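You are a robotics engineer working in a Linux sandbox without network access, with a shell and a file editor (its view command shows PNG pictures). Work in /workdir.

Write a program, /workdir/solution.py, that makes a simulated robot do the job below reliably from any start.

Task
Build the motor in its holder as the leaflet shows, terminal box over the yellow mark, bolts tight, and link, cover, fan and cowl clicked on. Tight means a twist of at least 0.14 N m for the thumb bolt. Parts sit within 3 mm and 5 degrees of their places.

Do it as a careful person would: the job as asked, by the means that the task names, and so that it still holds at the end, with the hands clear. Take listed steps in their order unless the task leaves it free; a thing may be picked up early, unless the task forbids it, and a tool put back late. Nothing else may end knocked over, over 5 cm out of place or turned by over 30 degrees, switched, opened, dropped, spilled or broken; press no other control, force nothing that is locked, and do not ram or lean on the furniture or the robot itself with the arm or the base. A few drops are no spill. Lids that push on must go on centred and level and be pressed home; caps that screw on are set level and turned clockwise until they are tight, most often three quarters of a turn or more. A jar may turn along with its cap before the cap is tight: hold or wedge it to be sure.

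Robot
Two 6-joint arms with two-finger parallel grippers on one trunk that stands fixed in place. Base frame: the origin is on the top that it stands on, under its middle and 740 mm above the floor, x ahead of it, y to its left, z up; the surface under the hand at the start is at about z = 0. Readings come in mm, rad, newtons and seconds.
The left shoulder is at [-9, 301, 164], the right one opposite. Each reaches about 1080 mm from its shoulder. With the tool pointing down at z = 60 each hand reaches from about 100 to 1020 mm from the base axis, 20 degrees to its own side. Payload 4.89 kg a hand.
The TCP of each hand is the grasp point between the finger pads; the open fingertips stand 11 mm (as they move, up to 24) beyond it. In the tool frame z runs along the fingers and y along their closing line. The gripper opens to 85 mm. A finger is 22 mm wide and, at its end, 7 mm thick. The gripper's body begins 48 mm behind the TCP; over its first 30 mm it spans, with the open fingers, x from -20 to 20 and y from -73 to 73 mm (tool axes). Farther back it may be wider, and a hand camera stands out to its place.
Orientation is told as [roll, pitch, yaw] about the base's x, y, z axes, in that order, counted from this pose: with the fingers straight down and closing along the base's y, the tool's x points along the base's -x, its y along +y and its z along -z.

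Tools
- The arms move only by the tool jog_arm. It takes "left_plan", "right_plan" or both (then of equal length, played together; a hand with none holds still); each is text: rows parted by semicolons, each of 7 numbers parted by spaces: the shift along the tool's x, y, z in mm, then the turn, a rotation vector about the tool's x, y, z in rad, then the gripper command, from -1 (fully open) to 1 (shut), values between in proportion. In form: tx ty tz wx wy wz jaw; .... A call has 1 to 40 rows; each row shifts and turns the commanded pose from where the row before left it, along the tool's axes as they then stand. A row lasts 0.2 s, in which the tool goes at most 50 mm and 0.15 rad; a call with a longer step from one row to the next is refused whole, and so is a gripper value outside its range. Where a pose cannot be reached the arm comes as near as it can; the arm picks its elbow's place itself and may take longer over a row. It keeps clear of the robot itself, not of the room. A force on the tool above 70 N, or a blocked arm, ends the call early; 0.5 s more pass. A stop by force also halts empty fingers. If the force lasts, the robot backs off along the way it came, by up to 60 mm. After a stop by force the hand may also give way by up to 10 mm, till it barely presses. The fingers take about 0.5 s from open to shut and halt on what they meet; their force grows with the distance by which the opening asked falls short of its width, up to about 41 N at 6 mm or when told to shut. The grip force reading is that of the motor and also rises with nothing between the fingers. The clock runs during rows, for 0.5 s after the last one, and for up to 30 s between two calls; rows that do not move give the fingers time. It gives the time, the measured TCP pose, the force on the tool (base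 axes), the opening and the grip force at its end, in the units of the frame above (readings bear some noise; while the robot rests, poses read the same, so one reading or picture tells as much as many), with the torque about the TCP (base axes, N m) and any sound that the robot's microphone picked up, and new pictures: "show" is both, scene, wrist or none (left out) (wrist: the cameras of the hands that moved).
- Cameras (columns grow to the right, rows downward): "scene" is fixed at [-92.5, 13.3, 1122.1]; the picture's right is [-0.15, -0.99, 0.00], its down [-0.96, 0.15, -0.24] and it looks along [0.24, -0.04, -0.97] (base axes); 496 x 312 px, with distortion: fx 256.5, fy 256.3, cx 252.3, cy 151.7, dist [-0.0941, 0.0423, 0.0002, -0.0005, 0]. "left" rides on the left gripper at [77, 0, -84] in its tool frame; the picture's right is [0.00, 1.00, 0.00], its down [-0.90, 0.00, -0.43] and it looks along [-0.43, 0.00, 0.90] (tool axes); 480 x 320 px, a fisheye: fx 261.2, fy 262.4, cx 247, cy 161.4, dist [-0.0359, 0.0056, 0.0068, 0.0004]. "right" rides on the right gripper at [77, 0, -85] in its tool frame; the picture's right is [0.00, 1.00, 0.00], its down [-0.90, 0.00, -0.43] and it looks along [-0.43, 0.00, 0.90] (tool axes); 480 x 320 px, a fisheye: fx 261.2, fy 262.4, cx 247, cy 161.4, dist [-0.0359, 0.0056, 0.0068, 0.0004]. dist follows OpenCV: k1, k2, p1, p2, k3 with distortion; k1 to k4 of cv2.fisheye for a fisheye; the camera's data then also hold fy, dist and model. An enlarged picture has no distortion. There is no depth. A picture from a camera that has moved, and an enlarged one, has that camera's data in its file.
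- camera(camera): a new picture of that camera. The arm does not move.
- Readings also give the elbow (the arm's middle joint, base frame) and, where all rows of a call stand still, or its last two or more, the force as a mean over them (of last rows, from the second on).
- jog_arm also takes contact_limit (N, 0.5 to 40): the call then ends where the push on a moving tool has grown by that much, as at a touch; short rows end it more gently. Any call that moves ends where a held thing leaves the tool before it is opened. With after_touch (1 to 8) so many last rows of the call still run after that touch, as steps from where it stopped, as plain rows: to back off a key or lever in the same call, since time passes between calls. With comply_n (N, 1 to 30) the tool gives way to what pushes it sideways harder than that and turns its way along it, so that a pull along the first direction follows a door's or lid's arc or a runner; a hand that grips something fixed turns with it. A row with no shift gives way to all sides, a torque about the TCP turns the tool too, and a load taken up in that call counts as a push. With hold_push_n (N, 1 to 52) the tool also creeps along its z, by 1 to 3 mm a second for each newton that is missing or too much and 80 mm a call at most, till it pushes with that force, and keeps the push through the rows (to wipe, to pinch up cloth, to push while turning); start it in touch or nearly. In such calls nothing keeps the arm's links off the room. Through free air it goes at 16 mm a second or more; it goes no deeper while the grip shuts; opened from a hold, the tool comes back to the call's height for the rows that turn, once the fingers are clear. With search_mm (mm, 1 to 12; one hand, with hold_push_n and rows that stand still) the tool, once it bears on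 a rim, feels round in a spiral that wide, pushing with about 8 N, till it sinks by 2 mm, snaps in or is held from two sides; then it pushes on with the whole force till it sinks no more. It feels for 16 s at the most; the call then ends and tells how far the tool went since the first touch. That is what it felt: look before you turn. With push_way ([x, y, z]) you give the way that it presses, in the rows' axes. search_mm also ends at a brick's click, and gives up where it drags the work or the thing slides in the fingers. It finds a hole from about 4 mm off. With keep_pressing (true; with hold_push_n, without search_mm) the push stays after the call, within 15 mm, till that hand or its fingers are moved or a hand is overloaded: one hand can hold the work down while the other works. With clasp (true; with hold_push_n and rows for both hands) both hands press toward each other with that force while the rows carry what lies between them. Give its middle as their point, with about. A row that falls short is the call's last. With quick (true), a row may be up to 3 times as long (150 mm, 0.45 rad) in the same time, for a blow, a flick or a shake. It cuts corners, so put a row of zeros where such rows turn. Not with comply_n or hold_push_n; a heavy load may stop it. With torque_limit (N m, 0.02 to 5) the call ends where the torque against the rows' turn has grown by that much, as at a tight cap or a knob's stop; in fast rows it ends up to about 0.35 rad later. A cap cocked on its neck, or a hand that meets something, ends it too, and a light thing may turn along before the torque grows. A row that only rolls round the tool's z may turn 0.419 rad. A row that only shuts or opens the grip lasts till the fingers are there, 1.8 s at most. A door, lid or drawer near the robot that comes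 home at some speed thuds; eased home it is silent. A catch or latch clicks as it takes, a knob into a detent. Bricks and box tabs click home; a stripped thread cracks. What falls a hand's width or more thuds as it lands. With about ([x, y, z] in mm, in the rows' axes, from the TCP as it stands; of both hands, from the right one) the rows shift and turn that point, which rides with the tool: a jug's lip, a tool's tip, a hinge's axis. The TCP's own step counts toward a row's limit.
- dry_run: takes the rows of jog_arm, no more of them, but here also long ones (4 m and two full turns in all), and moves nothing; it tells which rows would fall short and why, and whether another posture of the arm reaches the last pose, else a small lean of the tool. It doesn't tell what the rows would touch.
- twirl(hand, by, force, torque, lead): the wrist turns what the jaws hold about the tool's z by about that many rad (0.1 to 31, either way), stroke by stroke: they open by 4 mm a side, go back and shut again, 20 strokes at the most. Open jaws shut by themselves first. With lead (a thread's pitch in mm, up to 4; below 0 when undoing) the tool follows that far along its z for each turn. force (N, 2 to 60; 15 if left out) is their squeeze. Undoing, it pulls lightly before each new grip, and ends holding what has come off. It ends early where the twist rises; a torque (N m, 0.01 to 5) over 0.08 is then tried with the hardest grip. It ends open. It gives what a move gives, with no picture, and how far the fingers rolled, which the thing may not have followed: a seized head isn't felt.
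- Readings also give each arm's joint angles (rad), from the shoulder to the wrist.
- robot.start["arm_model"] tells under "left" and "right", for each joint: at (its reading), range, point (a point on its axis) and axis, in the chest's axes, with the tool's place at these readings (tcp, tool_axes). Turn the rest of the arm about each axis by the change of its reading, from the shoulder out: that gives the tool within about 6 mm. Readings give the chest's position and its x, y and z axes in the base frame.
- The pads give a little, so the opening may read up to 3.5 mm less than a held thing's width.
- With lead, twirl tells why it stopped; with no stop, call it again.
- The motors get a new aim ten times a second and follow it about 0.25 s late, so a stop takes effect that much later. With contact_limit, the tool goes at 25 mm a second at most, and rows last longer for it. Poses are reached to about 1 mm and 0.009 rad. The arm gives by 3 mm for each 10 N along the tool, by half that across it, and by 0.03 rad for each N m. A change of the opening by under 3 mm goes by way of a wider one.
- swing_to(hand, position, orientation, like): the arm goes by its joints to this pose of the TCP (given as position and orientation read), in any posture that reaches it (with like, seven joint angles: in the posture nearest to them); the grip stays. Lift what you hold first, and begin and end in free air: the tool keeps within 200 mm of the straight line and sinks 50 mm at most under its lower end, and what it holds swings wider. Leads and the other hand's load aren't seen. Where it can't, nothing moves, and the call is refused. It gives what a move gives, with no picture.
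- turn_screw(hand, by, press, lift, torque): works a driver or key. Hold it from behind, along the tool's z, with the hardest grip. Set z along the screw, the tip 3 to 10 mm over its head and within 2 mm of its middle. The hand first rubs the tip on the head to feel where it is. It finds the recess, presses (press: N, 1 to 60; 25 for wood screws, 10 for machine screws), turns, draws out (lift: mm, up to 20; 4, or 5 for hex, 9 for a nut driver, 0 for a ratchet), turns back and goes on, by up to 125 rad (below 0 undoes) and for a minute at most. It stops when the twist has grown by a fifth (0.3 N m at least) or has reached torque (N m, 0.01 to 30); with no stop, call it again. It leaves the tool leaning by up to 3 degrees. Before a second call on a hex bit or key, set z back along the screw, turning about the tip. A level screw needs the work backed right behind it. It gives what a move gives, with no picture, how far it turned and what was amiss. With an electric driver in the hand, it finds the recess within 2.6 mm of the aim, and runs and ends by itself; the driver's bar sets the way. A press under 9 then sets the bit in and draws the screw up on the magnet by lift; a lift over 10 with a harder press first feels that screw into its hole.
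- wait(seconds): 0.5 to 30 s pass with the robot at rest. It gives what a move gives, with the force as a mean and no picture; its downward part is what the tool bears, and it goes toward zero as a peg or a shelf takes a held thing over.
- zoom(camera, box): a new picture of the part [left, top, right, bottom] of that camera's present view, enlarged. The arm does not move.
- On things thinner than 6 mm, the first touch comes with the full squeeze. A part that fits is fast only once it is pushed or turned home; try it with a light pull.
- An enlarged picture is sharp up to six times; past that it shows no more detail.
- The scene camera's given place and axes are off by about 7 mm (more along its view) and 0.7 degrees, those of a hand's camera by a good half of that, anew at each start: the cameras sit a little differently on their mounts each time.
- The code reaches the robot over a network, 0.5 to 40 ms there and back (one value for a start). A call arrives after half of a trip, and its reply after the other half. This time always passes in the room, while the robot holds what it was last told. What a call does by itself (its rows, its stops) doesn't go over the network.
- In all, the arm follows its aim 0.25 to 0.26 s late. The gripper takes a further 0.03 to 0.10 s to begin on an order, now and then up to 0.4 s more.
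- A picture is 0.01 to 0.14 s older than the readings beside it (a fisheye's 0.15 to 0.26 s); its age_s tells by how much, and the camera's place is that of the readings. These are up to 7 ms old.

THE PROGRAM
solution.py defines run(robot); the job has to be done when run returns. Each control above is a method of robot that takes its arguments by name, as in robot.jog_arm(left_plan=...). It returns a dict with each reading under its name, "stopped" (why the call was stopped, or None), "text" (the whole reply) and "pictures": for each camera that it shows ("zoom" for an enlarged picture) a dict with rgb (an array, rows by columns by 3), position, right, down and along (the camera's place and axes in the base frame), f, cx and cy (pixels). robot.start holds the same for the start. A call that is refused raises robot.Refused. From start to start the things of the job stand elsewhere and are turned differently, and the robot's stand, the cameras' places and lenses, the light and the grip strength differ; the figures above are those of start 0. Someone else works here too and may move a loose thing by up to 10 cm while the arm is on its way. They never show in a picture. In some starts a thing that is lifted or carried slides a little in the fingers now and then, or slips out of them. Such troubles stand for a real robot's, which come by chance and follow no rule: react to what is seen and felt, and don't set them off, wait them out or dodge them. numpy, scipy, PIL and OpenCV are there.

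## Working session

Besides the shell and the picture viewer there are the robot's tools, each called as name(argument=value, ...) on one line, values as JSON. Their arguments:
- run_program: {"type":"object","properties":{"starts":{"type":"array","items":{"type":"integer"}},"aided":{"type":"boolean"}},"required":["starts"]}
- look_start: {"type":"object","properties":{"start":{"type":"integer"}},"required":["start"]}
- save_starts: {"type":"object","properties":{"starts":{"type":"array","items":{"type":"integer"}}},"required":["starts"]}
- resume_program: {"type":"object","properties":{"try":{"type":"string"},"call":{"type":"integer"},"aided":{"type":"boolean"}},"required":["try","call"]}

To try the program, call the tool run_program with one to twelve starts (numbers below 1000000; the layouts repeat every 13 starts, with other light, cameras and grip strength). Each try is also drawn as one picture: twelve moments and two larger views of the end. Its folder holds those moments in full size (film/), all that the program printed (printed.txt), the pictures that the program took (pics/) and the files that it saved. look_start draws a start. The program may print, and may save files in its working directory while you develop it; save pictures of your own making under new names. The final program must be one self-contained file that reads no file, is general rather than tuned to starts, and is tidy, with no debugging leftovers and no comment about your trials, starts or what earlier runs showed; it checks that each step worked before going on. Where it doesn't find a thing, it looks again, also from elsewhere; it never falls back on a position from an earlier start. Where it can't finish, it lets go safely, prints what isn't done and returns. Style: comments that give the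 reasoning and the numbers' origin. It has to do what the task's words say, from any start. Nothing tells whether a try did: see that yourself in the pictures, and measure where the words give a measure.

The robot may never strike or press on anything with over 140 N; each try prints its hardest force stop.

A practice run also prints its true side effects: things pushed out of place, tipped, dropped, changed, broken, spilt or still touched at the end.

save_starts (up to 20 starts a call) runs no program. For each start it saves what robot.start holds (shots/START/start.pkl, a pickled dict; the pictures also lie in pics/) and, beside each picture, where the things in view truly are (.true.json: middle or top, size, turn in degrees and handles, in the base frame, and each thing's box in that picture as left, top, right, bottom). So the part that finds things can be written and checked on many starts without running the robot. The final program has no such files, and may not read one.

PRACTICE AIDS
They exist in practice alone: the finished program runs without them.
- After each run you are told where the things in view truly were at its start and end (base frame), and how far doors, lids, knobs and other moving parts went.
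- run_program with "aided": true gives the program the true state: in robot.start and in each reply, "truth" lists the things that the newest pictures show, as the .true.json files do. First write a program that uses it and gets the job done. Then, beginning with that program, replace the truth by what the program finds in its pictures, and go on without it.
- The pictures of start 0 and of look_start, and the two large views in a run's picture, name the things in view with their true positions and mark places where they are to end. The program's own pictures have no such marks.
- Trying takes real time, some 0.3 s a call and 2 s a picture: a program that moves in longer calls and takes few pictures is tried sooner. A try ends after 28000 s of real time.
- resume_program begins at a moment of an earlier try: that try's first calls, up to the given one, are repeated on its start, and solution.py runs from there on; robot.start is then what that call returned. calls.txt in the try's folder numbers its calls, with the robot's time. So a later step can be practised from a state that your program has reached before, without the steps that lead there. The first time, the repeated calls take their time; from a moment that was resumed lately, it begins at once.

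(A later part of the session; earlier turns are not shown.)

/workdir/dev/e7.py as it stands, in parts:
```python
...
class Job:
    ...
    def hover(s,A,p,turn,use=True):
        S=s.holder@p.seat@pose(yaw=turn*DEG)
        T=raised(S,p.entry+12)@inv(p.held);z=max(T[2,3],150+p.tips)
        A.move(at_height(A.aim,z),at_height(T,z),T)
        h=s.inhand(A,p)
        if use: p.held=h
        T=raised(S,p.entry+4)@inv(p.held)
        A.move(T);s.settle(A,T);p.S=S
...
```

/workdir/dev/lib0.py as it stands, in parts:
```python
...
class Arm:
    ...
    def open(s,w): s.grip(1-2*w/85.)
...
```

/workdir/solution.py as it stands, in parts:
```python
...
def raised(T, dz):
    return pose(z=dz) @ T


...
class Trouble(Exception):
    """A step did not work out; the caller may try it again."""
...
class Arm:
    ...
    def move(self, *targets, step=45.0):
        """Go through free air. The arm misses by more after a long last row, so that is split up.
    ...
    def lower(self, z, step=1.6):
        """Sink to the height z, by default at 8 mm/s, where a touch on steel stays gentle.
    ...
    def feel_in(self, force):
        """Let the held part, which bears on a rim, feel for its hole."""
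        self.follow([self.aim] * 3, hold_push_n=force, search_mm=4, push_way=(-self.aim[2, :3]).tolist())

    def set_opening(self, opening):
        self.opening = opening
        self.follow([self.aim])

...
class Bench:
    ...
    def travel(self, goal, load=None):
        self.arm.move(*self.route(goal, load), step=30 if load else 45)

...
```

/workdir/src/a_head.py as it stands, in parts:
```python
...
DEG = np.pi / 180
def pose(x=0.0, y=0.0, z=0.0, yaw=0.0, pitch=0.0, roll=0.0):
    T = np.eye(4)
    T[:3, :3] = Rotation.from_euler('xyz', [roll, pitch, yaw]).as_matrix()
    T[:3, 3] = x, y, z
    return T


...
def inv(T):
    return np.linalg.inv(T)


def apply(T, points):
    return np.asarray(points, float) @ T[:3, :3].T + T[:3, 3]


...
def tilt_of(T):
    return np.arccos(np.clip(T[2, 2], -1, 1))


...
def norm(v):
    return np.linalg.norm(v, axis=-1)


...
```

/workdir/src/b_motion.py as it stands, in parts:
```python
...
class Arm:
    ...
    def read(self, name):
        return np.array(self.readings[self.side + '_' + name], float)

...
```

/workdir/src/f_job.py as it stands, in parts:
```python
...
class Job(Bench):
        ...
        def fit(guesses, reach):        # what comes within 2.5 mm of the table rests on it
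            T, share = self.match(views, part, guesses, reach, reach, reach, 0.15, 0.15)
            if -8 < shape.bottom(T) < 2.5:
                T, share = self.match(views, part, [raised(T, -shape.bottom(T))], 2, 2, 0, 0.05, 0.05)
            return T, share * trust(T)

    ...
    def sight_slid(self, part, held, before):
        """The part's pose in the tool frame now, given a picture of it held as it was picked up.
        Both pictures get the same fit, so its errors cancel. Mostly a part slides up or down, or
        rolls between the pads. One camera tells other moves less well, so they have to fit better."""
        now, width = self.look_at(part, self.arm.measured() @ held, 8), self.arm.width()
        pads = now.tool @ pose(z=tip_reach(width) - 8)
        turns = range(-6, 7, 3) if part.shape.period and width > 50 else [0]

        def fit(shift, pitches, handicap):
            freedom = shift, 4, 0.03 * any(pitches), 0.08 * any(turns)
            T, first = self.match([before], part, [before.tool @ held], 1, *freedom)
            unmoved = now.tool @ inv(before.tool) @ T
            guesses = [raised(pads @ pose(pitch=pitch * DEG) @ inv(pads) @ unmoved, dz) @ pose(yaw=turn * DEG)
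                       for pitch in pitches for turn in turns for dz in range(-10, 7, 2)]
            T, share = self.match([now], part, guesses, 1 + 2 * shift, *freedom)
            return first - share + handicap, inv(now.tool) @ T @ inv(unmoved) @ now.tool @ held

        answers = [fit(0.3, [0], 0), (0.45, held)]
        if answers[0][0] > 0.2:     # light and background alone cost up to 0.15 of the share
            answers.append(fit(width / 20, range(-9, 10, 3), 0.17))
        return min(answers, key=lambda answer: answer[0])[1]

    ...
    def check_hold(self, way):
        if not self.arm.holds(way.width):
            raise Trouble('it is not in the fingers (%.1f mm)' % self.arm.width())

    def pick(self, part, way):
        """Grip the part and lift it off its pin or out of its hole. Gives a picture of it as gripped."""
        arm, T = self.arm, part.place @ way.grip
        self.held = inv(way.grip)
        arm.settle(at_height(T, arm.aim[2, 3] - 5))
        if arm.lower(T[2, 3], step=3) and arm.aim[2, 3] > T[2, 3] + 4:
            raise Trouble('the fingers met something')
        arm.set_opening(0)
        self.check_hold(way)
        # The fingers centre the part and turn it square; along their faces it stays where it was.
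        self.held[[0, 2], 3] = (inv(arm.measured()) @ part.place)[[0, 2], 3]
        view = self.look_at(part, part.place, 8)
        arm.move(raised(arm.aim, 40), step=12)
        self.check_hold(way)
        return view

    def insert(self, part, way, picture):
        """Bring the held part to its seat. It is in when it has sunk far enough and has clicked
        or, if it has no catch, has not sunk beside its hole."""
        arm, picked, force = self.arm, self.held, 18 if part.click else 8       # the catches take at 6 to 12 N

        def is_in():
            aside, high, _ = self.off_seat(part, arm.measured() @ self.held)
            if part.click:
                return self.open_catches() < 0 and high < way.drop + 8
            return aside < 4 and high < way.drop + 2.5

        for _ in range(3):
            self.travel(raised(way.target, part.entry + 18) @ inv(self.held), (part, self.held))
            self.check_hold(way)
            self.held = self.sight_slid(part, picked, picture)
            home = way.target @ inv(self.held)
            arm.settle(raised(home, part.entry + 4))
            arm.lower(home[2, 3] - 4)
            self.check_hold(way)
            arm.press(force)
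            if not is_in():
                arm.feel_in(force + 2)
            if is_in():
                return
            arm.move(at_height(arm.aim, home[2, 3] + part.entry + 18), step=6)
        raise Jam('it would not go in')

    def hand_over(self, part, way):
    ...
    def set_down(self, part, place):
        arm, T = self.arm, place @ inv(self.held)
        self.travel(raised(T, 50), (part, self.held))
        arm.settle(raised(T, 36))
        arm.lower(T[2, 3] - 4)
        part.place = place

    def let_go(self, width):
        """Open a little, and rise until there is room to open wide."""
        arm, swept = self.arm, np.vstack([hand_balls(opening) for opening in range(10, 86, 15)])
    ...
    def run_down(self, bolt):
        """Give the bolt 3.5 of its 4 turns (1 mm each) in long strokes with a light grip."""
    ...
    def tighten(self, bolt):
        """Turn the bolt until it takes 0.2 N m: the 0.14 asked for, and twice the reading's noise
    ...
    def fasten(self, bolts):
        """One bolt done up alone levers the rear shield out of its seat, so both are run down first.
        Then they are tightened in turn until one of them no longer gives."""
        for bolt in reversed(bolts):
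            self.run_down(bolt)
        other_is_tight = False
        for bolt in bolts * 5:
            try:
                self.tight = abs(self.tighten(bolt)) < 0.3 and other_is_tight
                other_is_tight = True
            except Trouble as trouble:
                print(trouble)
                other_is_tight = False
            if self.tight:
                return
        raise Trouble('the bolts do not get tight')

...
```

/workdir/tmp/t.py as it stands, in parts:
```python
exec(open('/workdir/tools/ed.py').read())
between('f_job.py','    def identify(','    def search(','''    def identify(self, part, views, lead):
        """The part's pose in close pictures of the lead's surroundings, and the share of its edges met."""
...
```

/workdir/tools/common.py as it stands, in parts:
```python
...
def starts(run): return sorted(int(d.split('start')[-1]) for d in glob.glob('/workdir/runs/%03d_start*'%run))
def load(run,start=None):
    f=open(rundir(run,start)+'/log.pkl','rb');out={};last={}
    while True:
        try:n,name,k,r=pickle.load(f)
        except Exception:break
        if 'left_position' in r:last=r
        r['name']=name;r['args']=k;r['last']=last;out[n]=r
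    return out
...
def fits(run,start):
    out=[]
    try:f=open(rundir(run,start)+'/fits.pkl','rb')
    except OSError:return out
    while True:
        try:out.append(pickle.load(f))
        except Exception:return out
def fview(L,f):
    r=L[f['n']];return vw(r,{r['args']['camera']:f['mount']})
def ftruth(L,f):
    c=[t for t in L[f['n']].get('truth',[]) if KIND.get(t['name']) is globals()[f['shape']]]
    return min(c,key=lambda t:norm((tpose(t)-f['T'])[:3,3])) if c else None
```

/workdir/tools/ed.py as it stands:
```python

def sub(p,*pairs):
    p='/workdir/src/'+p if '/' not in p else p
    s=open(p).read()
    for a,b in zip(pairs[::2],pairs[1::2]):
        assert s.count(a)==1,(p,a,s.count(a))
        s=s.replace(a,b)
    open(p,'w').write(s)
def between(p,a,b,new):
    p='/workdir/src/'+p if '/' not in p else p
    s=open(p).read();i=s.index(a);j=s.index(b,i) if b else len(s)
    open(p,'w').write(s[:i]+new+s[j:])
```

```bash
cd /workdir; export OMP_NUM_THREADS=1 OPENBLAS_NUM_THREADS=1; cat > tools/slid2.py <<'E'
# replay sight_slid for recorded runs
exec(open('/workdir/tools/common.py').read())
from multiprocessing import Pool
def one(a):
    run,s=a;L=load(run,s);F=[f for f in fits(run,s) if f['why']=='sight_slid'];out=[];seen=set()
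    for h,f in zip(F[::2],F[1::2]):
        if f['n'] in seen: continue
        seen.add(f['n']);v0,v=fview(L,h),fview(L,f)
        class R: start=pickle.load(open('/workdir/shots/0/start.pkl','rb'))
        class A:
            measured=lambda:v.tool
            width=lambda:v.opening
        class J(Job):
            def look_at(s,*a):return v
            def things(s,w=None):return [(globals()[a],P) for a,P in f['others']]
        j=J(R);j.arm=A;p=[q for q in j.parts if q.name==f['part']][0];held=inv(v0.tool)@h['guesses'][0]
        t=time.process_time();H=j.sight_slid(p,held,v0);t=time.process_time()-t
        t0,t1=ftruth(L,h),ftruth(L,f)
        if not(t0 and t1):continue
        d=apply(inv(v.tool),t1['centre'])-apply(inv(v0.tool),t0['centre']);e=apply(H-held,p.shape.middle)
        out.append((run,s,f['n'],p.name,d,t1['tilt'],e,tilt_of(v.tool@H)/DEG,t))
    return out
if __name__=='__main__':
    cv2.setNumThreads(1);n=0;cpu=0
    with Pool(2) as p:
        for O in p.imap(one,[(int(r),s) for r in sys.argv[1].split(',') for s in starts(int(r))]):
            for o in O:
                n+=1;cpu=max(cpu,o[-1])
                if norm(o[4])>1.8 or norm(o[6])>1.5 or o[5]>2 or o[7]>2: print('%d:%d #%d %s true %s %d  est %s %.1f cpu %.1f'%(*o[:4],o[4].round(1),o[5],o[6].round(1),*o[7:]),flush=True)
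    print(n,'max cpu',cpu)
E
timeout 280 python tools/slid2.py 32 > tmp/s_old.txt
python - <<'E'
exec(open('/workdir/tools/ed.py').read())
sub('f_job.py',"""        answers = [fit(0.3, [0], 0), (0.45, held)]
        if answers[0][0] > 0.2:     # light and background alone cost up to 0.15 of the share
            answers.append(fit(width / 20, range(-9, 10, 3), 0.17))
""","""        # Light and background alone change the share by up to 0.15. If nothing fits, it has not moved.
        answers = fit(0.3, [0], 0), fit(width / 20, range(-12, 13, 3), 0.17), (0.45, held)
""")
E
timeout 290 python tools/slid2.py 32 > tmp/s_new.txt; cat tmp/s_old.txt; echo; cat tmp/s_new.txt
```

```text
32:47 #79 first bearing true [ 0.   0.7 -0.7] 3  est [ 0.  -0.   0.1] 0.2 cpu 0.2
32:47 #217 rotor true [-1.6 -0.1 -2.4] 3  est [-0.  -0.3 -0.9] 0.1 cpu 0.3
32:47 #227 rotor true [-2.1  0.9 -3.6] 6  est [-0.  -0.3 -3.9] 0.4 cpu 0.3
32:51 #230 second bearing true [-0.4  0.1 -1.9] 1  est [-0.   0.  -1.8] 0.3 cpu 0.3
32:52 #143 link true [-0.9 -0.7  2.4] 1  est [-1.1 -0.   2.5] 0.1 cpu 0.2
32:52 #210 sleeve true [ 0.1 -0.6  1.8] 1  est [-0.2  0.   2.6] 0.8 cpu 0.7
32:57 #170 first bearing true [ 0.8  0.1 -0.2] 3  est [-0. -0. -0.] 0.4 cpu 0.2
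166 max cpu 0.7473334810000019

32:47 #79 first bearing true [ 0.   0.7 -0.7] 3  est [ 0.  -0.   0.1] 0.2 cpu 1.1
32:47 #217 rotor true [-1.6 -0.1 -2.4] 3  est [-1.5 -0.3 -1.9] 3.1 cpu 1.0
32:47 #227 rotor true [-2.1  0.9 -3.6] 6  est [-2.9 -0.4 -2.6] 5.5 cpu 1.1
32:49 #148 cover true [0.  0.2 0.3] 0  est [-0.4  0.   0.4] 2.0 cpu 0.7
32:51 #230 second bearing true [-0.4  0.1 -1.9] 1  est [-0.   0.  -1.8] 0.3 cpu 1.1
32:52 #143 link true [-0.9 -0.7  2.4] 1  est [-1.1 -0.   2.5] 0.1 cpu 0.9
32:52 #210 sleeve true [ 0.1 -0.6  1.8] 1  est [-0.2  0.   2.6] 0.8 cpu 0.8
32:57 #170 first bearing true [ 0.8  0.1 -0.2] 3  est [-0. -0. -0.] 0.4 cpu 0.9
166 max cpu 5.502978005
```

```bash
cd /workdir; export OMP_NUM_THREADS=1 OPENBLAS_NUM_THREADS=1
python - <<'E'
exec(open('/workdir/tools/ed.py').read())
sub('f_job.py',
"""            raise Trouble('the fingers met something')
        arm.set_opening(0)
""","""            raise Trouble('the fingers met something')
        too_low = (T - arm.measured())[2, 3]
        if too_low > 1:     # the fingertips would land before the part does
            arm.move(raised(arm.aim, too_low))
        arm.set_opening(0)
""",
"return aside < 4 and high < way.drop + 2.5","return aside < 7 and high < way.drop + 2.5",
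"""        for _ in range(3):
            self.travel(raised(way.target, part.entry + 18) @ inv(self.held), (part, self.held))
            self.check_hold(way)
            self.held = self.sight_slid(part, picked, picture)
            home""","""        def hover():
            self.travel(raised(way.target, part.entry + 18) @ inv(self.held), (part, self.held))
            self.check_hold(way)
            self.held = self.sight_slid(part, picked, picture)

        hover()
        for _ in range(3):
            home""",
"""part.entry + 18), step=6)
""","""part.entry + 18), step=6)
            hover()
""",
"""        arm.lower(T[2, 3] - 4)
        part.place = place
""","""        arm.lower(T[2, 3] - 4)
        if arm.aim[2, 3] > T[2, 3] + 5:     # it has missed its pin or its hole in a rack
            arm.feel_in(10)
        part.place = place
""",
"""        for bolt in reversed(bolts):
            self.run_down(bolt)
        other_is_tight = False
        for bolt in bolts * 5:
            try:
                self.tight = abs(self.tighten(bolt)) < 0.3 and other_is_tight
""","""        high, other_is_tight = list(bolts), False
        for bolt in bolts * 6:
            try:
                while high:
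                    self.run_down(high.pop())
                self.tight = abs(self.tighten(bolt)) < 0.3 and other_is_tight
""")
E
timeout 200 python tools/mock.py 0 11; python tools/mkdrop.py 42:4,6,10,11 43:5,8,9 44:7,8,11,12 26:0,3,6,9 29:1,4,7,10 30:2,5,11,12 35:3,6,8,10 38:1,3,7,11 39:0,5,6,12 40:3,4,9,10 41:1,6,7,11 45:5,8,9,12; cat src/*.py dev/hooks.py dev/drop.py dev/dbg.py > solution.py
```

```text
0 rows 1805 leaf 78@39 cpu 13 4/10 4/10 shiL:0/14 beaR:23/15 staR:0/0 linR*:55/0 linR:0/29 covR:0/21 rotR:0/37 sleR:20/56 beaR:33/37 shiR:0/24 bolR:0/9 bolR:0/9 fanL:0/21 cowL:0/7 []
11 rows 1792 leaf 30@39 cpu 11 4/10 4/10 shiL:0/14 beaL:23/15 staL:9/0 linL:33/29 covL:0/21 rotL:1/37 sleL^12:26/53 beaL:73/37 shiR:0/24 bolL:0/9 bolR:0/9 fanR:0/21 cowR:0/7 []
{(-103.3, -3.2, 829.1): (42, [4, 6, 10, 11]), (-175.2, -141.2, 1106.8): (43, [5, 8, 9]), (-398.6, -35.3, 1452.3): (44, [7, 8, 11, 12]), (-240.2, -1198.0, 963.7): (26, [0, 3, 6, 9]), (-93.9, -20.1, 1102.0): (29, [1, 4, 7, 10]), (-300.3, -56.2, 1451.6): (30, [2, 5, 11, 12]), (-77.9, -96.5, 1154.5): (35, [3, 6, 8, 10]), (-93.9, -0.5, 836.2): (38, [1, 3, 7, 11]), (-124.1, -80.1, 1168.2): (39, [0, 5, 6, 12]), (-106.9, -75.0, 1105.0): (40, [3, 4, 9, 10]), (-99.8, -0.5, 831.5): (41, [1, 6, 7, 11]), (-56.5, -68.7, 1107.7): (45, [5, 8, 9, 12])}
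```

run_program(starts=[42,43,44,26,29,30,35,38,39,40,41,45], aided=true)

```text
start 42: the program ran to its end; ended at 658 s after 412 calls; force stops 0; side effects: none; picture: runs/033_start42/film.png
truly, at the start (base frame, mm): drive shield middle [33.0, 140.0, 9.0], turned -96.0 degrees; ball bearing middle [228.0, 260.0, 17.0], turned -95.0 degrees; small stator middle [214.0, 134.0, 20.0], turned -64.0 degrees; rotor middle [324.0, -218.0, 58.0], turned -99.0 degrees; spacer sleeve middle [331.0, 251.0, 18.0], turned -95.0 degrees; ball bearing middle [279.0, 255.0, 17.0], turned -95.0 degrees; rear shield middle [43.0, -215.0, 13.0], turned -70.0 degrees; thumb bolt middle [333.0, -163.0, 42.0], turned -99.0 degrees; thumb bolt middle [315.0, -273.0, 42.0], turned -99.0 degrees; delta link middle [63.0, 248.0, 10.0], turned -93.0 degrees; terminal cover middle [124.0, 221.0, 13.0], turned -78.0 degrees; fan middle [168.0, -205.0, 9.0], turned -108.0 degrees; fan cowl middle [214.0, -317.0, 13.0], turned -56.0 degrees; leaflet middle [512.0, 2.0, 133.0], turned -96.0 degrees; safety goggles middle [528.0, -490.0, 37.0], turned -105.0 degrees; drilled block middle [324.0, -218.0, 17.0], turned -99.0 degrees
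truly, at the end (base frame, mm): drive shield middle [198.0, -30.0, 43.0], turned -90.0 degrees; ball bearing middle [198.0, -31.0, 52.0], turned -97.0 degrees; small stator middle [186.0, -31.0, 68.0], turned -90.0 degrees; rotor middle [198.0, -31.0, 68.0], turned -100.0 degrees; spacer sleeve middle [199.0, -31.0, 83.0], turned -97.0 degrees; ball bearing middle [198.0, -31.0, 92.0], turned -94.0 degrees; rear shield middle [198.0, -31.0, 97.0], turned -90.0 degrees; thumb bolt middle [198.0, -70.0, 82.0], turned -127.0 degrees; thumb bolt middle [198.0, 10.0, 82.0], turned -160.0 degrees; terminal cover middle [157.0, -31.0, 79.0], turned -89.0 degrees; fan middle [198.0, -31.0, 115.0], turned -138.0 degrees; fan cowl middle [198.0, -31.0, 117.0], turned -55.0 degrees; drilled block middle [324.0, -218.0, 17.0], turned -99.0 degrees; leaflet middle [512.0, 2.0, 133.0], turned -96.0 degrees; bearing plate middle [279.0, 255.0, 9.0], turned -95.0 degrees
second bolt: fitted
bolts: tight
fan: fitted
cowl: fitted
The motor is built.
real time 1360 cpu 70

start 43: the program ran to its end; ended at 670 s after 434 calls; force stops 0; side effects: none; picture: runs/033_start43/film.png
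truly, at the start (base frame, mm): drive shield middle [99.0, 143.0, 9.0], turned -77.0 degrees; ball bearing middle [223.0, 240.0, 17.0], turned -85.0 degrees; small stator middle [280.0, 119.0, 20.0], turned -76.0 degrees; rotor middle [351.0, -135.0, 58.0], turned -64.0 degrees; spacer sleeve middle [326.0, 249.0, 18.0], turned -85.0 degrees; ball bearing middle [274.0, 244.0, 17.0], turned -85.0 degrees; rear shield middle [20.0, -174.0, 13.0], turned -86.0 degrees; thumb bolt middle [327.0, -85.0, 42.0], turned -64.0 degrees; thumb bolt middle [376.0, -186.0, 42.0], turned -64.0 degrees; delta link middle [11.0, 184.0, 10.0], turned -48.0 degrees; terminal cover middle [39.0, 249.0, 13.0], turned -82.0 degrees; fan middle [205.0, -178.0, 9.0], turned -74.0 degrees; fan cowl middle [133.0, -292.0, 13.0], turned -92.0 degrees; leaflet middle [531.0, -22.0, 133.0], turned -89.0 degrees; safety goggles middle [528.0, -490.0, 37.0], turned -105.0 degrees; drilled block middle [351.0, -135.0, 17.0], turned -64.0 degrees
truly, at the end (base frame, mm): drive shield middle [198.0, -30.0, 43.0], turned -90.0 degrees; ball bearing middle [198.0, -31.0, 92.0], turned -88.0 degrees; small stator middle [185.0, -30.0, 68.0], turned -90.0 degrees; rotor middle [198.0, -31.0, 68.0], turned -66.0 degrees; spacer sleeve middle [198.0, -31.0, 83.0], turned -89.0 degrees; ball bearing middle [198.0, -31.0, 52.0], turned -85.0 degrees; rear shield middle [197.0, -30.0, 97.0], turned -90.0 degrees; thumb bolt middle [198.0, -70.0, 82.0], turned -99.0 degrees; thumb bolt middle [197.0, 10.0, 82.0], turned -134.0 degrees; terminal cover middle [157.0, -31.0, 79.0], turned -89.0 degrees; fan middle [198.0, -31.0, 115.0], turned -43.0 degrees; fan cowl middle [197.0, -30.0, 117.0], turned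 -92.0 degrees; drilled block middle [351.0, -135.0, 17.0], turned -64.0 degrees; leaflet middle [531.0, -22.0, 133.0], turned -89.0 degrees; bearing plate middle [275.0, 244.0, 9.0], turned -85.0 degrees
second bolt: fitted
bolts: tight
fan: fitted
cowl: fitted
The motor is built.
real time 1389 cpu 69

start 44: the program ran to its end; ended at 1339 s after 668 calls; force stops 0; side effects: none; picture: runs/033_start44/film.png
truly, at the start (base frame, mm): drive shield middle [115.0, 101.0, 9.0], turned -64.0 degrees; ball bearing middle [249.0, 248.0, 17.0], turned -66.0 degrees; small stator middle [247.0, 118.0, 20.0], turned -85.0 degrees; rotor middle [253.0, -204.0, 58.0], turned -76.0 degrees; spacer sleeve middle [344.0, 290.0, 18.0], turned -66.0 degrees; ball bearing middle [297.0, 269.0, 17.0], turned -66.0 degrees; rear shield middle [36.0, -200.0, 13.0], turned -78.0 degrees; thumb bolt middle [239.0, -150.0, 42.0], turned -76.0 degrees; thumb bolt middle [266.0, -258.0, 42.0], turned -76.0 degrees; delta link middle [18.0, 145.0, 10.0], turned -103.0 degrees; terminal cover middle [115.0, 259.0, 13.0], turned -86.0 degrees; fan middle [156.0, -214.0, 9.0], turned -54.0 degrees; fan cowl middle [175.0, -349.0, 13.0], turned -61.0 degrees; leaflet middle [478.0, -57.0, 133.0], turned -77.0 degrees; safety goggles middle [528.0, -490.0, 37.0], turned -105.0 degrees; drilled block middle [253.0, -204.0, 17.0], turned -76.0 degrees
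truly, at the end (base frame, mm): drive shield middle [198.0, -30.0, 43.0], turned -90.0 degrees; ball bearing middle [198.0, -29.0, 52.0], turned -58.0 degrees; small stator middle [186.0, -29.0, 68.0], turned -90.0 degrees; rotor middle [198.0, -29.0, 68.0], turned -69.0 degrees; spacer sleeve middle [198.0, -29.0, 83.0], turned -61.0 degrees; ball bearing middle [198.0, -29.0, 92.0], turned -60.0 degrees; rear shield middle [198.0, -30.0, 97.0], turned -90.0 degrees; thumb bolt middle [198.0, 10.0, 82.0], turned -133.0 degrees; thumb bolt middle [198.0, -70.0, 82.0], turned -95.0 degrees; terminal cover middle [157.0, -29.0, 79.0], turned -90.0 degrees; fan middle [198.0, -29.0, 115.0], turned -23.0 degrees; fan cowl middle [198.0, -29.0, 117.0], turned -31.0 degrees; drilled block middle [253.0, -204.0, 17.0], turned -76.0 degrees; leaflet middle [478.0, -57.0, 133.0], turned -77.0 degrees; bearing plate middle [297.0, 269.0, 9.0], turned -66.0 degrees
second bolt: fitted
bolts: tight
fan: fitted
cowl: fitted
The motor is built.
real time 2433 cpu 394

start 26: the program ran to its end; ended at 737 s after 471 calls; force stops 0; side effects: none; picture: runs/033_start26/film.png
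truly, at the start (base frame, mm): drive shield middle [79.0, 100.0, 9.0], turned -81.0 degrees; ball bearing middle [273.0, 279.0, 17.0], turned -101.0 degrees; small stator middle [214.0, 134.0, 20.0], turned -71.0 degrees; rotor middle [343.0, -231.0, 58.0], turned -91.0 degrees; spacer sleeve middle [376.0, 260.0, 18.0], turned -101.0 degrees; ball bearing middle [324.0, 270.0, 17.0], turned -101.0 degrees; rear shield middle [74.0, -129.0, 13.0], turned -110.0 degrees; thumb bolt middle [344.0, -175.0, 42.0], turned -91.0 degrees; thumb bolt middle [342.0, -287.0, 42.0], turned -91.0 degrees; terminal cover middle [123.0, 265.0, 13.0], turned -126.0 degrees; fan middle [186.0, -231.0, 9.0], turned -96.0 degrees; fan cowl middle [232.0, -339.0, 13.0], turned -60.0 degrees; leaflet middle [515.0, -84.0, 133.0], turned -87.0 degrees; safety goggles middle [528.0, -490.0, 37.0], turned -105.0 degrees; drilled block middle [343.0, -231.0, 17.0], turned -91.0 degrees
truly, at the end (base frame, mm): drive shield middle [198.0, -30.0, 43.0], turned -90.0 degrees; ball bearing middle [198.0, -30.0, 52.0], turned -87.0 degrees; small stator middle [186.0, -30.0, 68.0], turned -90.0 degrees; rotor middle [198.0, -29.0, 68.0], turned -72.0 degrees; spacer sleeve middle [199.0, -30.0, 83.0], turned -92.0 degrees; ball bearing middle [198.0, -30.0, 92.0], turned -100.0 degrees; rear shield middle [198.0, -30.0, 97.0], turned -90.0 degrees; thumb bolt middle [198.0, -70.0, 82.0], turned -115.0 degrees; thumb bolt middle [198.0, 10.0, 82.0], turned -177.0 degrees; terminal cover middle [157.0, -30.0, 79.0], turned -91.0 degrees; fan middle [198.0, -29.0, 115.0], turned -67.0 degrees; fan cowl middle [198.0, -30.0, 117.0], turned -90.0 degrees; drilled block middle [343.0, -231.0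, 17.0], turned -91.0 degrees; leaflet middle [515.0, -84.0, 133.0], turned -87.0 degrees; bearing plate middle [325.0, 270.0, 9.0], turned -101.0 degrees
second bolt: fitted
bolts: tight
fan: fitted
cowl: fitted
The motor is built.
real time 1528 cpu 74

start 29: the program ran to its end; ended at 673 s after 426 calls; force stops 0; side effects: none; picture: runs/033_start29/film.png
truly, at the start (base frame, mm): drive shield middle [33.0, 140.0, 9.0], turned -96.0 degrees; ball bearing middle [228.0, 260.0, 17.0], turned -95.0 degrees; small stator middle [214.0, 134.0, 20.0], turned -64.0 degrees; rotor middle [323.0, -218.0, 58.0], turned -99.0 degrees; spacer sleeve middle [331.0, 251.0, 18.0], turned -95.0 degrees; ball bearing middle [279.0, 255.0, 17.0], turned -95.0 degrees; rear shield middle [43.0, -215.0, 13.0], turned -70.0 degrees; thumb bolt middle [332.0, -163.0, 42.0], turned -99.0 degrees; thumb bolt middle [314.0, -274.0, 42.0], turned -99.0 degrees; delta link middle [63.0, 248.0, 10.0], turned -93.0 degrees; terminal cover middle [124.0, 221.0, 13.0], turned -78.0 degrees; fan middle [168.0, -205.0, 9.0], turned -108.0 degrees; fan cowl middle [214.0, -317.0, 13.0], turned -56.0 degrees; safety goggles middle [528.0, -490.0, 37.0], turned -105.0 degrees; leaflet middle [512.0, 2.0, 133.0], turned -96.0 degrees; drilled block middle [323.0, -218.0, 17.0], turned -99.0 degrees
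truly, at the end (base frame, mm): drive shield middle [198.0, -30.0, 43.0], turned -90.0 degrees; ball bearing middle [198.0, -30.0, 52.0], turned -93.0 degrees; small stator middle [186.0, -31.0, 68.0], turned -90.0 degrees; rotor middle [198.0, -30.0, 68.0], turned -99.0 degrees; spacer sleeve middle [198.0, -30.0, 83.0], turned -97.0 degrees; ball bearing middle [198.0, -30.0, 92.0], turned -94.0 degrees; rear shield middle [198.0, -30.0, 97.0], turned -90.0 degrees; thumb bolt middle [198.0, -70.0, 82.0], turned -125.0 degrees; thumb bolt middle [198.0, 10.0, 82.0], turned -164.0 degrees; delta link middle [157.0, -31.0, 77.0], turned -90.0 degrees; terminal cover middle [157.0, -31.0, 79.0], turned -90.0 degrees; fan middle [198.0, -30.0, 115.0], turned -139.0 degrees; fan cowl middle [198.0, -30.0, 117.0], turned -54.0 degrees; drilled block middle [323.0, -218.0, 17.0], turned -99.0 degrees; leaflet middle [512.0, 2.0, 133.0], turned -96.0 degrees; bearing plate middle [279.0, 255.0, 9.0], turned -95.0 degrees
second bolt: fitted
bolts: tight
fan: fitted
cowl: fitted
The motor is built.
real time 1380 cpu 70

start 30: the program ran to its end; ended at 1035 s after 604 calls; force stops 0; side effects: none; picture: runs/033_start30/film.png
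truly, at the start (base frame, mm): drive shield middle [99.0, 143.0, 9.0], turned -77.0 degrees; ball bearing middle [223.0, 240.0, 17.0], turned -85.0 degrees; small stator middle [280.0, 119.0, 20.0], turned -76.0 degrees; rotor middle [351.0, -135.0, 58.0], turned -64.0 degrees; spacer sleeve middle [326.0, 249.0, 18.0], turned -85.0 degrees; ball bearing middle [274.0, 244.0, 17.0], turned -85.0 degrees; rear shield middle [20.0, -174.0, 13.0], turned -86.0 degrees; thumb bolt middle [327.0, -85.0, 42.0], turned -64.0 degrees; thumb bolt middle [376.0, -186.0, 42.0], turned -64.0 degrees; delta link middle [11.0, 184.0, 10.0], turned -48.0 degrees; terminal cover middle [39.0, 249.0, 13.0], turned -82.0 degrees; fan middle [205.0, -178.0, 9.0], turned -74.0 degrees; fan cowl middle [133.0, -292.0, 13.0], turned -92.0 degrees; safety goggles middle [528.0, -490.0, 37.0], turned -105.0 degrees; leaflet middle [531.0, -22.0, 133.0], turned -89.0 degrees; drilled block middle [351.0, -135.0, 17.0], turned -64.0 degrees
truly, at the end (base frame, mm): drive shield middle [198.0, -30.0, 43.0], turned -90.0 degrees; ball bearing middle [197.0, -31.0, 92.0], turned -82.0 degrees; small stator middle [185.0, -31.0, 68.0], turned -90.0 degrees; rotor middle [197.0, -31.0, 68.0], turned -74.0 degrees; spacer sleeve middle [197.0, -31.0, 83.0], turned -102.0 degrees; ball bearing middle [197.0, -31.0, 52.0], turned -89.0 degrees; rear shield middle [198.0, -30.0, 97.0], turned -91.0 degrees; thumb bolt middle [197.0, -70.0, 82.0], turned -91.0 degrees; thumb bolt middle [198.0, 10.0, 82.0], turned -89.0 degrees; delta link middle [157.0, -30.0, 77.0], turned -91.0 degrees; terminal cover middle [157.0, -30.0, 79.0], turned -92.0 degrees; fan middle [197.0, -31.0, 115.0],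 turned -75.0 degrees; fan cowl middle [198.0, -30.0, 117.0], turned -93.0 degrees; drilled block middle [351.0, -135.0, 17.0], turned -64.0 degrees; leaflet middle [531.0, -22.0, 133.0], turned -89.0 degrees; bearing plate middle [277.0, 245.0, 9.0], turned -85.0 degrees
second bolt: fitted
bolts: tight
fan: fitted
cowl: fitted
The motor is built.
real time 1929 cpu 186

start 35: the program ran to its end; ended at 673 s after 424 calls; force stops 0; side effects: none; picture: runs/033_start35/film.png
truly, at the start (base frame, mm): drive shield middle [7.0, 135.0, 9.0], turned -43.0 degrees; ball bearing middle [139.0, 275.0, 17.0], turned -77.0 degrees; small stator middle [231.0, 137.0, 20.0], turned -104.0 degrees; rotor middle [332.0, -167.0, 58.0], turned -83.0 degrees; spacer sleeve middle [240.0, 298.0, 18.0], turned -77.0 degrees; ball bearing middle [189.0, 287.0, 17.0], turned -77.0 degrees; rear shield middle [2.0, -144.0, 13.0], turned -119.0 degrees; thumb bolt middle [325.0, -112.0, 42.0], turned -83.0 degrees; thumb bolt middle [338.0, -223.0, 42.0], turned -83.0 degrees; delta link middle [9.0, 221.0, 10.0], turned -59.0 degrees; terminal cover middle [148.0, 124.0, 13.0], turned -66.0 degrees; fan middle [230.0, -125.0, 9.0], turned -121.0 degrees; fan cowl middle [185.0, -346.0, 13.0], turned -84.0 degrees; leaflet middle [481.0, -10.0, 133.0], turned -91.0 degrees; safety goggles middle [478.0, -490.0, 37.0], turned -105.0 degrees; drilled block middle [332.0, -167.0, 17.0], turned -83.0 degrees
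truly, at the end (base frame, mm): drive shield middle [148.0, -30.0, 43.0], turned -89.0 degrees; ball bearing middle [148.0, -29.0, 92.0], turned -73.0 degrees; small stator middle [136.0, -30.0, 68.0], turned -89.0 degrees; rotor middle [148.0, -29.0, 68.0], turned -79.0 degrees; spacer sleeve middle [148.0, -29.0, 83.0], turned -76.0 degrees; ball bearing middle [148.0, -29.0, 52.0], turned -74.0 degrees; rear shield middle [148.0, -30.0, 97.0], turned -90.0 degrees; thumb bolt middle [148.0, 10.0, 82.0], turned -148.0 degrees; thumb bolt middle [149.0, -70.0, 82.0], turned -101.0 degrees; terminal cover middle [107.0, -30.0, 79.0], turned -89.0 degrees; fan middle [148.0, -29.0, 115.0], turned -117.0 degrees; fan cowl middle [148.0, -30.0, 117.0], turned -55.0 degrees; drilled block middle [332.0, -167.0, 17.0], turned -83.0 degrees; leaflet middle [481.0, -10.0, 133.0], turned -91.0 degrees; bearing plate middle [189.0, 286.0, 9.0], turned -77.0 degrees
second bolt: fitted
bolts: tight
fan: fitted
cowl: fitted
The motor is built.
real time 1368 cpu 67

start 38: the program ran to its end; ended at 760 s after 464 calls; force stops 0; side effects: none; picture: runs/033_start38/film.png
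truly, at the start (base frame, mm): drive shield middle [35.0, 127.0, 9.0], turned -66.0 degrees; ball bearing middle [270.0, 216.0, 17.0], turned -72.0 degrees; small stator middle [172.0, 156.0, 20.0], turned -95.0 degrees; rotor middle [268.0, -234.0, 58.0], turned -83.0 degrees; spacer sleeve middle [369.0, 248.0, 18.0], turned -72.0 degrees; ball bearing middle [319.0, 232.0, 17.0], turned -72.0 degrees; rear shield middle [14.0, -116.0, 13.0], turned -106.0 degrees; thumb bolt middle [261.0, -179.0, 42.0], turned -83.0 degrees; thumb bolt middle [275.0, -290.0, 42.0], turned -83.0 degrees; delta link middle [64.0, 267.0, 10.0], turned -50.0 degrees; terminal cover middle [162.0, 267.0, 13.0], turned -123.0 degrees; fan middle [165.0, -213.0, 9.0], turned -103.0 degrees; fan cowl middle [66.0, -247.0, 13.0], turned -66.0 degrees; safety goggles middle [528.0, -490.0, 37.0], turned -105.0 degrees; leaflet middle [459.0, -98.0, 133.0], turned -96.0 degrees
truly, at the end (base frame, mm): drive shield middle [198.0, -30.0, 43.0], turned -89.0 degrees; ball bearing middle [197.0, -31.0, 92.0], turned -76.0 degrees; small stator middle [185.0, -31.0, 68.0], turned -89.0 degrees; rotor middle [197.0, -31.0, 68.0], turned -82.0 degrees; spacer sleeve middle [197.0, -30.0, 83.0], turned -72.0 degrees; ball bearing middle [197.0, -30.0, 52.0], turned -72.0 degrees; rear shield middle [198.0, -31.0, 97.0], turned -90.0 degrees; thumb bolt middle [197.0, 10.0, 82.0], turned -139.0 degrees; thumb bolt middle [198.0, -70.0, 82.0], turned -98.0 degrees; terminal cover middle [157.0, -31.0, 79.0], turned -89.0 degrees; fan middle [197.0, -31.0, 115.0], turned -74.0 degrees; fan cowl middle [198.0, -31.0, 117.0], turned -67.0 degrees; leaflet middle [459.0, -98.0, 133.0], turned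 -96.0 degrees; drilled block middle [268.0, -234.0, 17.0], turned -83.0 degrees; bearing plate middle [319.0, 232.0, 9.0], turned -72.0 degrees
bolts: tight
fan: it is not in the fingers (0.0 mm)
fan: fitted
cowl: fitted
The motor is built.
real time 1541 cpu 101

start 39: the program ran to its end; ended at 995 s after 562 calls; force stops 0; side effects: none; picture: runs/033_start39/film.png
truly, at the start (base frame, mm): drive shield middle [79.0, 100.0, 9.0], turned -81.0 degrees; ball bearing middle [273.0, 279.0, 17.0], turned -101.0 degrees; small stator middle [214.0, 134.0, 20.0], turned -71.0 degrees; rotor middle [343.0, -231.0, 58.0], turned -91.0 degrees; spacer sleeve middle [376.0, 260.0, 18.0], turned -101.0 degrees; ball bearing middle [324.0, 270.0, 17.0], turned -101.0 degrees; rear shield middle [74.0, -129.0, 13.0], turned -110.0 degrees; thumb bolt middle [344.0, -175.0, 42.0], turned -91.0 degrees; thumb bolt middle [342.0, -287.0, 42.0], turned -91.0 degrees; terminal cover middle [123.0, 265.0, 13.0], turned -126.0 degrees; fan middle [186.0, -231.0, 9.0], turned -96.0 degrees; fan cowl middle [232.0, -339.0, 13.0], turned -60.0 degrees; leaflet middle [515.0, -84.0, 133.0], turned -87.0 degrees; safety goggles middle [528.0, -490.0, 37.0], turned -105.0 degrees
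truly, at the end (base frame, mm): drive shield middle [198.0, -30.0, 43.0], turned -90.0 degrees; ball bearing middle [198.0, -30.0, 52.0], turned -100.0 degrees; small stator middle [186.0, -30.0, 68.0], turned -90.0 degrees; rotor middle [198.0, -30.0, 68.0], turned -90.0 degrees; spacer sleeve middle [198.0, -29.0, 83.0], turned -96.0 degrees; ball bearing middle [198.0, -30.0, 92.0], turned -100.0 degrees; rear shield middle [198.0, -30.0, 97.0], turned 90.0 degrees; thumb bolt middle [198.0, -70.0, 82.0], turned -113.0 degrees; thumb bolt middle [198.0, 10.0, 82.0], turned -124.0 degrees; terminal cover middle [157.0, -30.0, 79.0], turned -90.0 degrees; fan middle [198.0, -30.0, 115.0], turned -96.0 degrees; fan cowl middle [198.0, -30.0, 117.0], turned -60.0 degrees; drilled block middle [343.0, -231.0, 17.0], turned -91.0 degrees; leaflet middle [515.0, -84.0, 133.0], turned -87.0 degrees; bearing plate middle [324.0, 270.0, 9.0], turned -101.0 degrees
second bolt: fitted
bolts: tight
fan: fitted
cowl: fitted
The motor is built.
real time 1888 cpu 168

start 40: the program ran to its end; ended at 679 s after 422 calls; force stops 0; side effects: none; picture: runs/033_start40/film.png
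truly, at the start (base frame, mm): drive shield middle [9.0, 135.0, 9.0], turned -91.0 degrees; ball bearing middle [221.0, 331.0, 17.0], turned -79.0 degrees; small stator middle [291.0, 198.0, 20.0], turned -80.0 degrees; rotor middle [288.0, -152.0, 58.0], turned -108.0 degrees; spacer sleeve middle [323.0, 350.0, 18.0], turned -79.0 degrees; ball bearing middle [272.0, 340.0, 17.0], turned -79.0 degrees; rear shield middle [29.0, -140.0, 13.0], turned -86.0 degrees; thumb bolt middle [305.0, -99.0, 42.0], turned -108.0 degrees; thumb bolt middle [271.0, -206.0, 42.0], turned -108.0 degrees; delta link middle [159.0, 206.0, 10.0], turned -79.0 degrees; terminal cover middle [74.0, 211.0, 13.0], turned -99.0 degrees; fan middle [99.0, -171.0, 9.0], turned -93.0 degrees; fan cowl middle [183.0, -325.0, 13.0], turned -63.0 degrees; safety goggles middle [528.0, -440.0, 37.0], turned -105.0 degrees; leaflet middle [508.0, 61.0, 133.0], turned -96.0 degrees; drilled block middle [288.0, -152.0, 17.0], turned -108.0 degrees
truly, at the end (base frame, mm): drive shield middle [198.0, 20.0, 43.0], turned -90.0 degrees; ball bearing middle [198.0, 20.0, 52.0], turned -74.0 degrees; small stator middle [185.0, 20.0, 68.0], turned -90.0 degrees; rotor middle [197.0, 20.0, 68.0], turned -107.0 degrees; spacer sleeve middle [198.0, 19.0, 83.0], turned -74.0 degrees; ball bearing middle [198.0, 20.0, 92.0], turned -76.0 degrees; rear shield middle [198.0, 20.0, 97.0], turned -91.0 degrees; thumb bolt middle [197.0, -20.0, 82.0], turned -139.0 degrees; thumb bolt middle [198.0, 60.0, 82.0], turned -140.0 degrees; delta link middle [157.0, 20.0, 77.0], turned -90.0 degrees; terminal cover middle [157.0, 20.0, 79.0], turned -91.0 degrees; fan middle [197.0, 20.0, 115.0], turned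 -97.0 degrees; fan cowl middle [198.0, 20.0, 117.0], turned -33.0 degrees; drilled block middle [288.0, -152.0, 17.0], turned -108.0 degrees; leaflet middle [508.0, 61.0, 133.0], turned -96.0 degrees; bearing plate middle [272.0, 340.0, 9.0], turned -79.0 degrees
second bolt: fitted
bolts: tight
fan: fitted
cowl: fitted
The motor is built.
real time 1410 cpu 69

start 41: the program ran to its end; ended at 996 s after 547 calls; force stops 0; side effects: none; picture: runs/033_start41/film.png
truly, at the start (base frame, mm): drive shield middle [5.0, 111.0, 9.0], turned -87.0 degrees; ball bearing middle [280.0, 269.0, 17.0], turned -75.0 degrees; small stator middle [187.0, 140.0, 20.0], turned -55.0 degrees; rotor middle [306.0, -216.0, 58.0], turned -106.0 degrees; spacer sleeve middle [381.0, 295.0, 18.0], turned -75.0 degrees; ball bearing middle [330.0, 282.0, 17.0], turned -75.0 degrees; rear shield middle [28.0, -182.0, 13.0], turned -113.0 degrees; thumb bolt middle [322.0, -162.0, 42.0], turned -106.0 degrees; thumb bolt middle [290.0, -270.0, 42.0], turned -106.0 degrees; delta link middle [123.0, 303.0, 10.0], turned -51.0 degrees; terminal cover middle [144.0, 248.0, 13.0], turned -73.0 degrees; fan middle [131.0, -174.0, 9.0], turned -76.0 degrees; fan cowl middle [239.0, -375.0, 13.0], turned -94.0 degrees; leaflet middle [514.0, -26.0, 133.0], turned -92.0 degrees; safety goggles middle [528.0, -490.0, 37.0], turned -105.0 degrees; drilled block middle [306.0, -216.0, 17.0], turned -106.0 degrees
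truly, at the end (base frame, mm): drive shield middle [198.0, -30.0, 43.0], turned -90.0 degrees; ball bearing middle [198.0, -31.0, 52.0], turned -65.0 degrees; small stator middle [186.0, -30.0, 68.0], turned -90.0 degrees; rotor middle [198.0, -30.0, 68.0], turned -99.0 degrees; spacer sleeve middle [198.0, -30.0, 83.0], turned -67.0 degrees; ball bearing middle [198.0, -30.0, 92.0], turned -70.0 degrees; rear shield middle [198.0, -30.0, 97.0], turned -91.0 degrees; thumb bolt middle [198.0, -70.0, 82.0], turned -131.0 degrees; thumb bolt middle [198.0, 10.0, 82.0], turned -167.0 degrees; terminal cover middle [157.0, -30.0, 79.0], turned -90.0 degrees; fan middle [198.0, -30.0, 115.0], turned -110.0 degrees; fan cowl middle [198.0, -30.0, 117.0], turned -93.0 degrees; drilled block middle [306.0, -216.0, 17.0], turned -106.0 degrees; leaflet middle [514.0, -26.0, 133.0], turned -92.0 degrees
bolts: tight
fan: fitted
cowl: stopped in row 7 (left hand): the held thing left the tool; the commanded pose is now the measured one
cowl: fitted
The motor is built.
real time 1966 cpu 212

start 45: the program ran to its end; ended at 739 s after 456 calls; force stops 0; side effects: none; picture: runs/033_start45/film.png
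truly, at the start (base frame, mm): drive shield middle [25.0, 166.0, 9.0], turned -109.0 degrees; ball bearing middle [191.0, 340.0, 17.0], turned -87.0 degrees; small stator middle [207.0, 181.0, 20.0], turned -73.0 degrees; rotor middle [348.0, -92.0, 58.0], turned -82.0 degrees; spacer sleeve middle [295.0, 345.0, 18.0], turned -87.0 degrees; ball bearing middle [243.0, 342.0, 17.0], turned -87.0 degrees; rear shield middle [13.0, -171.0, 13.0], turned -104.0 degrees; thumb bolt middle [340.0, -36.0, 42.0], turned -82.0 degrees; thumb bolt middle [355.0, -147.0, 42.0], turned -82.0 degrees; terminal cover middle [86.0, 292.0, 13.0], turned -81.0 degrees; fan middle [120.0, -172.0, 9.0], turned -127.0 degrees; fan cowl middle [234.0, -317.0, 13.0], turned -89.0 degrees; leaflet middle [504.0, -1.0, 133.0], turned -88.0 degrees; safety goggles middle [528.0, -440.0, 37.0], turned -105.0 degrees; drilled block middle [347.0, -92.0, 17.0], turned -82.0 degrees
truly, at the end (base frame, mm): drive shield middle [198.0, 20.0, 43.0], turned -89.0 degrees; ball bearing middle [198.0, 20.0, 92.0], turned -78.0 degrees; small stator middle [186.0, 21.0, 68.0], turned -89.0 degrees; rotor middle [198.0, 20.0, 68.0], turned -76.0 degrees; spacer sleeve middle [199.0, 20.0, 83.0], turned -80.0 degrees; ball bearing middle [198.0, 20.0, 52.0], turned -82.0 degrees; rear shield middle [198.0, 20.0, 97.0], turned -89.0 degrees; thumb bolt middle [197.0, 60.0, 82.0], turned -169.0 degrees; thumb bolt middle [199.0, -20.0, 82.0], turned -107.0 degrees; terminal cover middle [157.0, 20.0, 79.0], turned -90.0 degrees; fan middle [198.0, 20.0, 115.0], turned -113.0 degrees; fan cowl middle [198.0, 20.0, 117.0], turned -117.0 degrees; drilled block middle [347.0, -92.0, 17.0], turned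 -82.0 degrees; leaflet middle [504.0, -1.0, 133.0], turned -88.0 degrees; bearing plate middle [243.0, 342.0, 9.0], turned -87.0 degrees
second bolt: fitted
bolts: tight
fan: fitted
cowl: fitted
The motor is built.
real time 1481 cpu 86
```

```bash
cd /workdir; grep -c TESTDROP runs/033_start*/out.txt | tr '\n' ' '; echo; cat > tools/brief.sh <<'E'
# brief.sh RUN [starts]
r=$(printf %03d $1); shift
for d in $( [ $# -gt 0 ] && for s in "$@"; do echo runs/${r}_start$s; done || ls -d runs/${r}_start*); do echo "== ${d#*start}"; grep -v -E '^   #|FIT|CAL|ASSIGN|IDENT|: fitted|bolts: tight|is built|real time|let go for practice' $d/out.txt | grep -v -E 'CHOOSE [a-z ]+ (left|right) [0-9]+  lean (0|12) ' | sed -E 's/; the commanded pose.*//; s/ cpu [0-9.]+$//; s/  +/ /g; s/\.0\b//g; s/, /,/g' | cut -c1-170; done
E
bash tools/brief.sh 33
```

```text
runs/033_start26/out.txt:0 runs/033_start29/out.txt:0 runs/033_start30/out.txt:0 runs/033_start35/out.txt:0 runs/033_start38/out.txt:0 runs/033_start39/out.txt:0 runs/033_start40/out.txt:0 runs/033_start41/out.txt:0 runs/033_start42/out.txt:0 runs/033_start43/out.txt:0 runs/033_start44/out.txt:0 runs/033_start45/out.txt:0 
== 26
 CHOOSE link right 180 RELOCATE lean 0 drop 0 cost 46 0
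 CHOOSE link right 180 RELOCATE lean 12 drop 0 cost 34 0
== 29
== 30
drive shield: it is not in the fingers (0.3 mm)
 INSPECT drive shield lead [198. -30. 43.] -> ([157.8,35.8,17],0) true [([158,36,17],0)]
first bearing: stopped in row 7 (right hand): the held thing left the tool
 INSPECT first bearing lead [210. 120. 4.] -> False true [([219,206,9],24),([274,244,17],0)]
 INSPECT first bearing lead [223. 240. 17.] -> ([218.9,203.6,8.9],1) true [([219,206,9],24),([274,244,17],0)]
first bearing: it is not where it was seen
 INSPECT first bearing lead [219. 205. 4.] -> ([274.9,244.4,16.1],0) true [([219,206,9],24),([274,244,17],0)]
rotor: it is not in the fingers (0.2 mm)
 INSPECT rotor lead [ 351. -135. 58.] -> ([351.1,-135.6,57.7],0) true [([351,-136,58],0)]
 INSPECT second bearing lead [219. 205. 4.] -> ([219.1,203.8,8.7],0) true [([219,206,9],24),([198,-30,52],0)]
== 35
== 38
fan: it is not in the fingers (0 mm)
 INSPECT fan lead [ 166. -226. 9.] -> ([168.3,-291.4,9.1],0) true [([168,-291,9],0)]
== 39
 CHOOSE link right 180 RELOCATE lean 12 drop 0 cost 35 0
rear shield: stopped in row 8 (right hand): the held thing left the tool
 INSPECT rear shield lead [169. -54. 13.] -> False true [([-6,-75,13],180)]
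 INSPECT rear shield lead [ 74. -130. 13.] -> ([-6,-74.7,13.1],179) true [([-6,-75,13],180)]
 CHOOSE rear shield right 315 RELOCATE lean 156 drop 0 cost 123 127
 CHOOSE rear shield left 315 RELOCATE lean 135 drop 0 cost 99 102
rear shield: the left arm did not get there
 INSPECT rear shield lead [ -6. -74. 13.] -> ([-23.6,-99.2,13],180) true [([-24,-99,13],180)]
 CHOOSE rear shield right 45 RELOCATE lean 180 drop 0 cost 43 34
== 40
== 41
 CHOOSE link right 180 RELOCATE lean 12 drop 0 cost 53 0
link: it is not where it was seen
 INSPECT link lead [ 28. 275. 10.] -> ([28,276.9,9.5],1) true [([28,277,10],0)]
rear shield: it does not sit right
 INSPECT rear shield lead [198. -30. 98.] -> ([198.1,-30.4,95.7],1) true [([198,-31,98],0)]
rear shield: it is not in the fingers (0.1 mm)
 INSPECT rear shield lead [198. -30. 96.] -> ([197.4,-30.7,95.6],1) true [([197,-31,98],0)]
cowl: stopped in row 7 (left hand): the held thing left the tool
 INSPECT cowl lead [ 228. -280. 12.] -> ([239.2,-375.9,12.6],0) true [([239,-376,13],0)]
== 42
== 43
 CHOOSE cover right 270 lean 24 drop 0 cost 1 22
== 44
 INSPECT stator lead [259. 119. 20.] -> ([259.5,119.6,20.1],0) true [([247,118,20],0)]
 CHOOSE cover right 90 lean 24 drop 0 cost 2 22
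cover: out of reach
 INSPECT cover lead [157. -29. 78.] -> False true [([200,-57,103],90)]
 INSPECT cover lead [115. 259. 12.] -> False true [([200,-57,103],90)]
cover: it was not found
 INSPECT cover lead [198. -89. 12.] -> False true [([200,-57,103],90)]
cover: the right arm has no room to look
 INSPECT cover lead [248. 226. 12.] -> False true [([200,-57,103],90)]
 INSPECT cover lead [157. -29. 78.] -> ([156,-29.8,60.2],4) true [([200,-57,103],90)]
cover: it is not where it was seen
 INSPECT cover lead [ 192. -124. 12.] -> ([199.6,-57.2,103.5],91) true [([200,-57,103],90)]
 CHOOSE cover left 0 RELOCATE lean 45 drop 0 cost 21 0
== 45
 CHOOSE cover right 180 RELOCATE lean 12 drop 0 cost 43 0
rear shield: it does not sit right
 INSPECT rear shield lead [199. 21. 98.] -> ([197.8,20.3,97.5],2) true [([198,20,99],3)]
```

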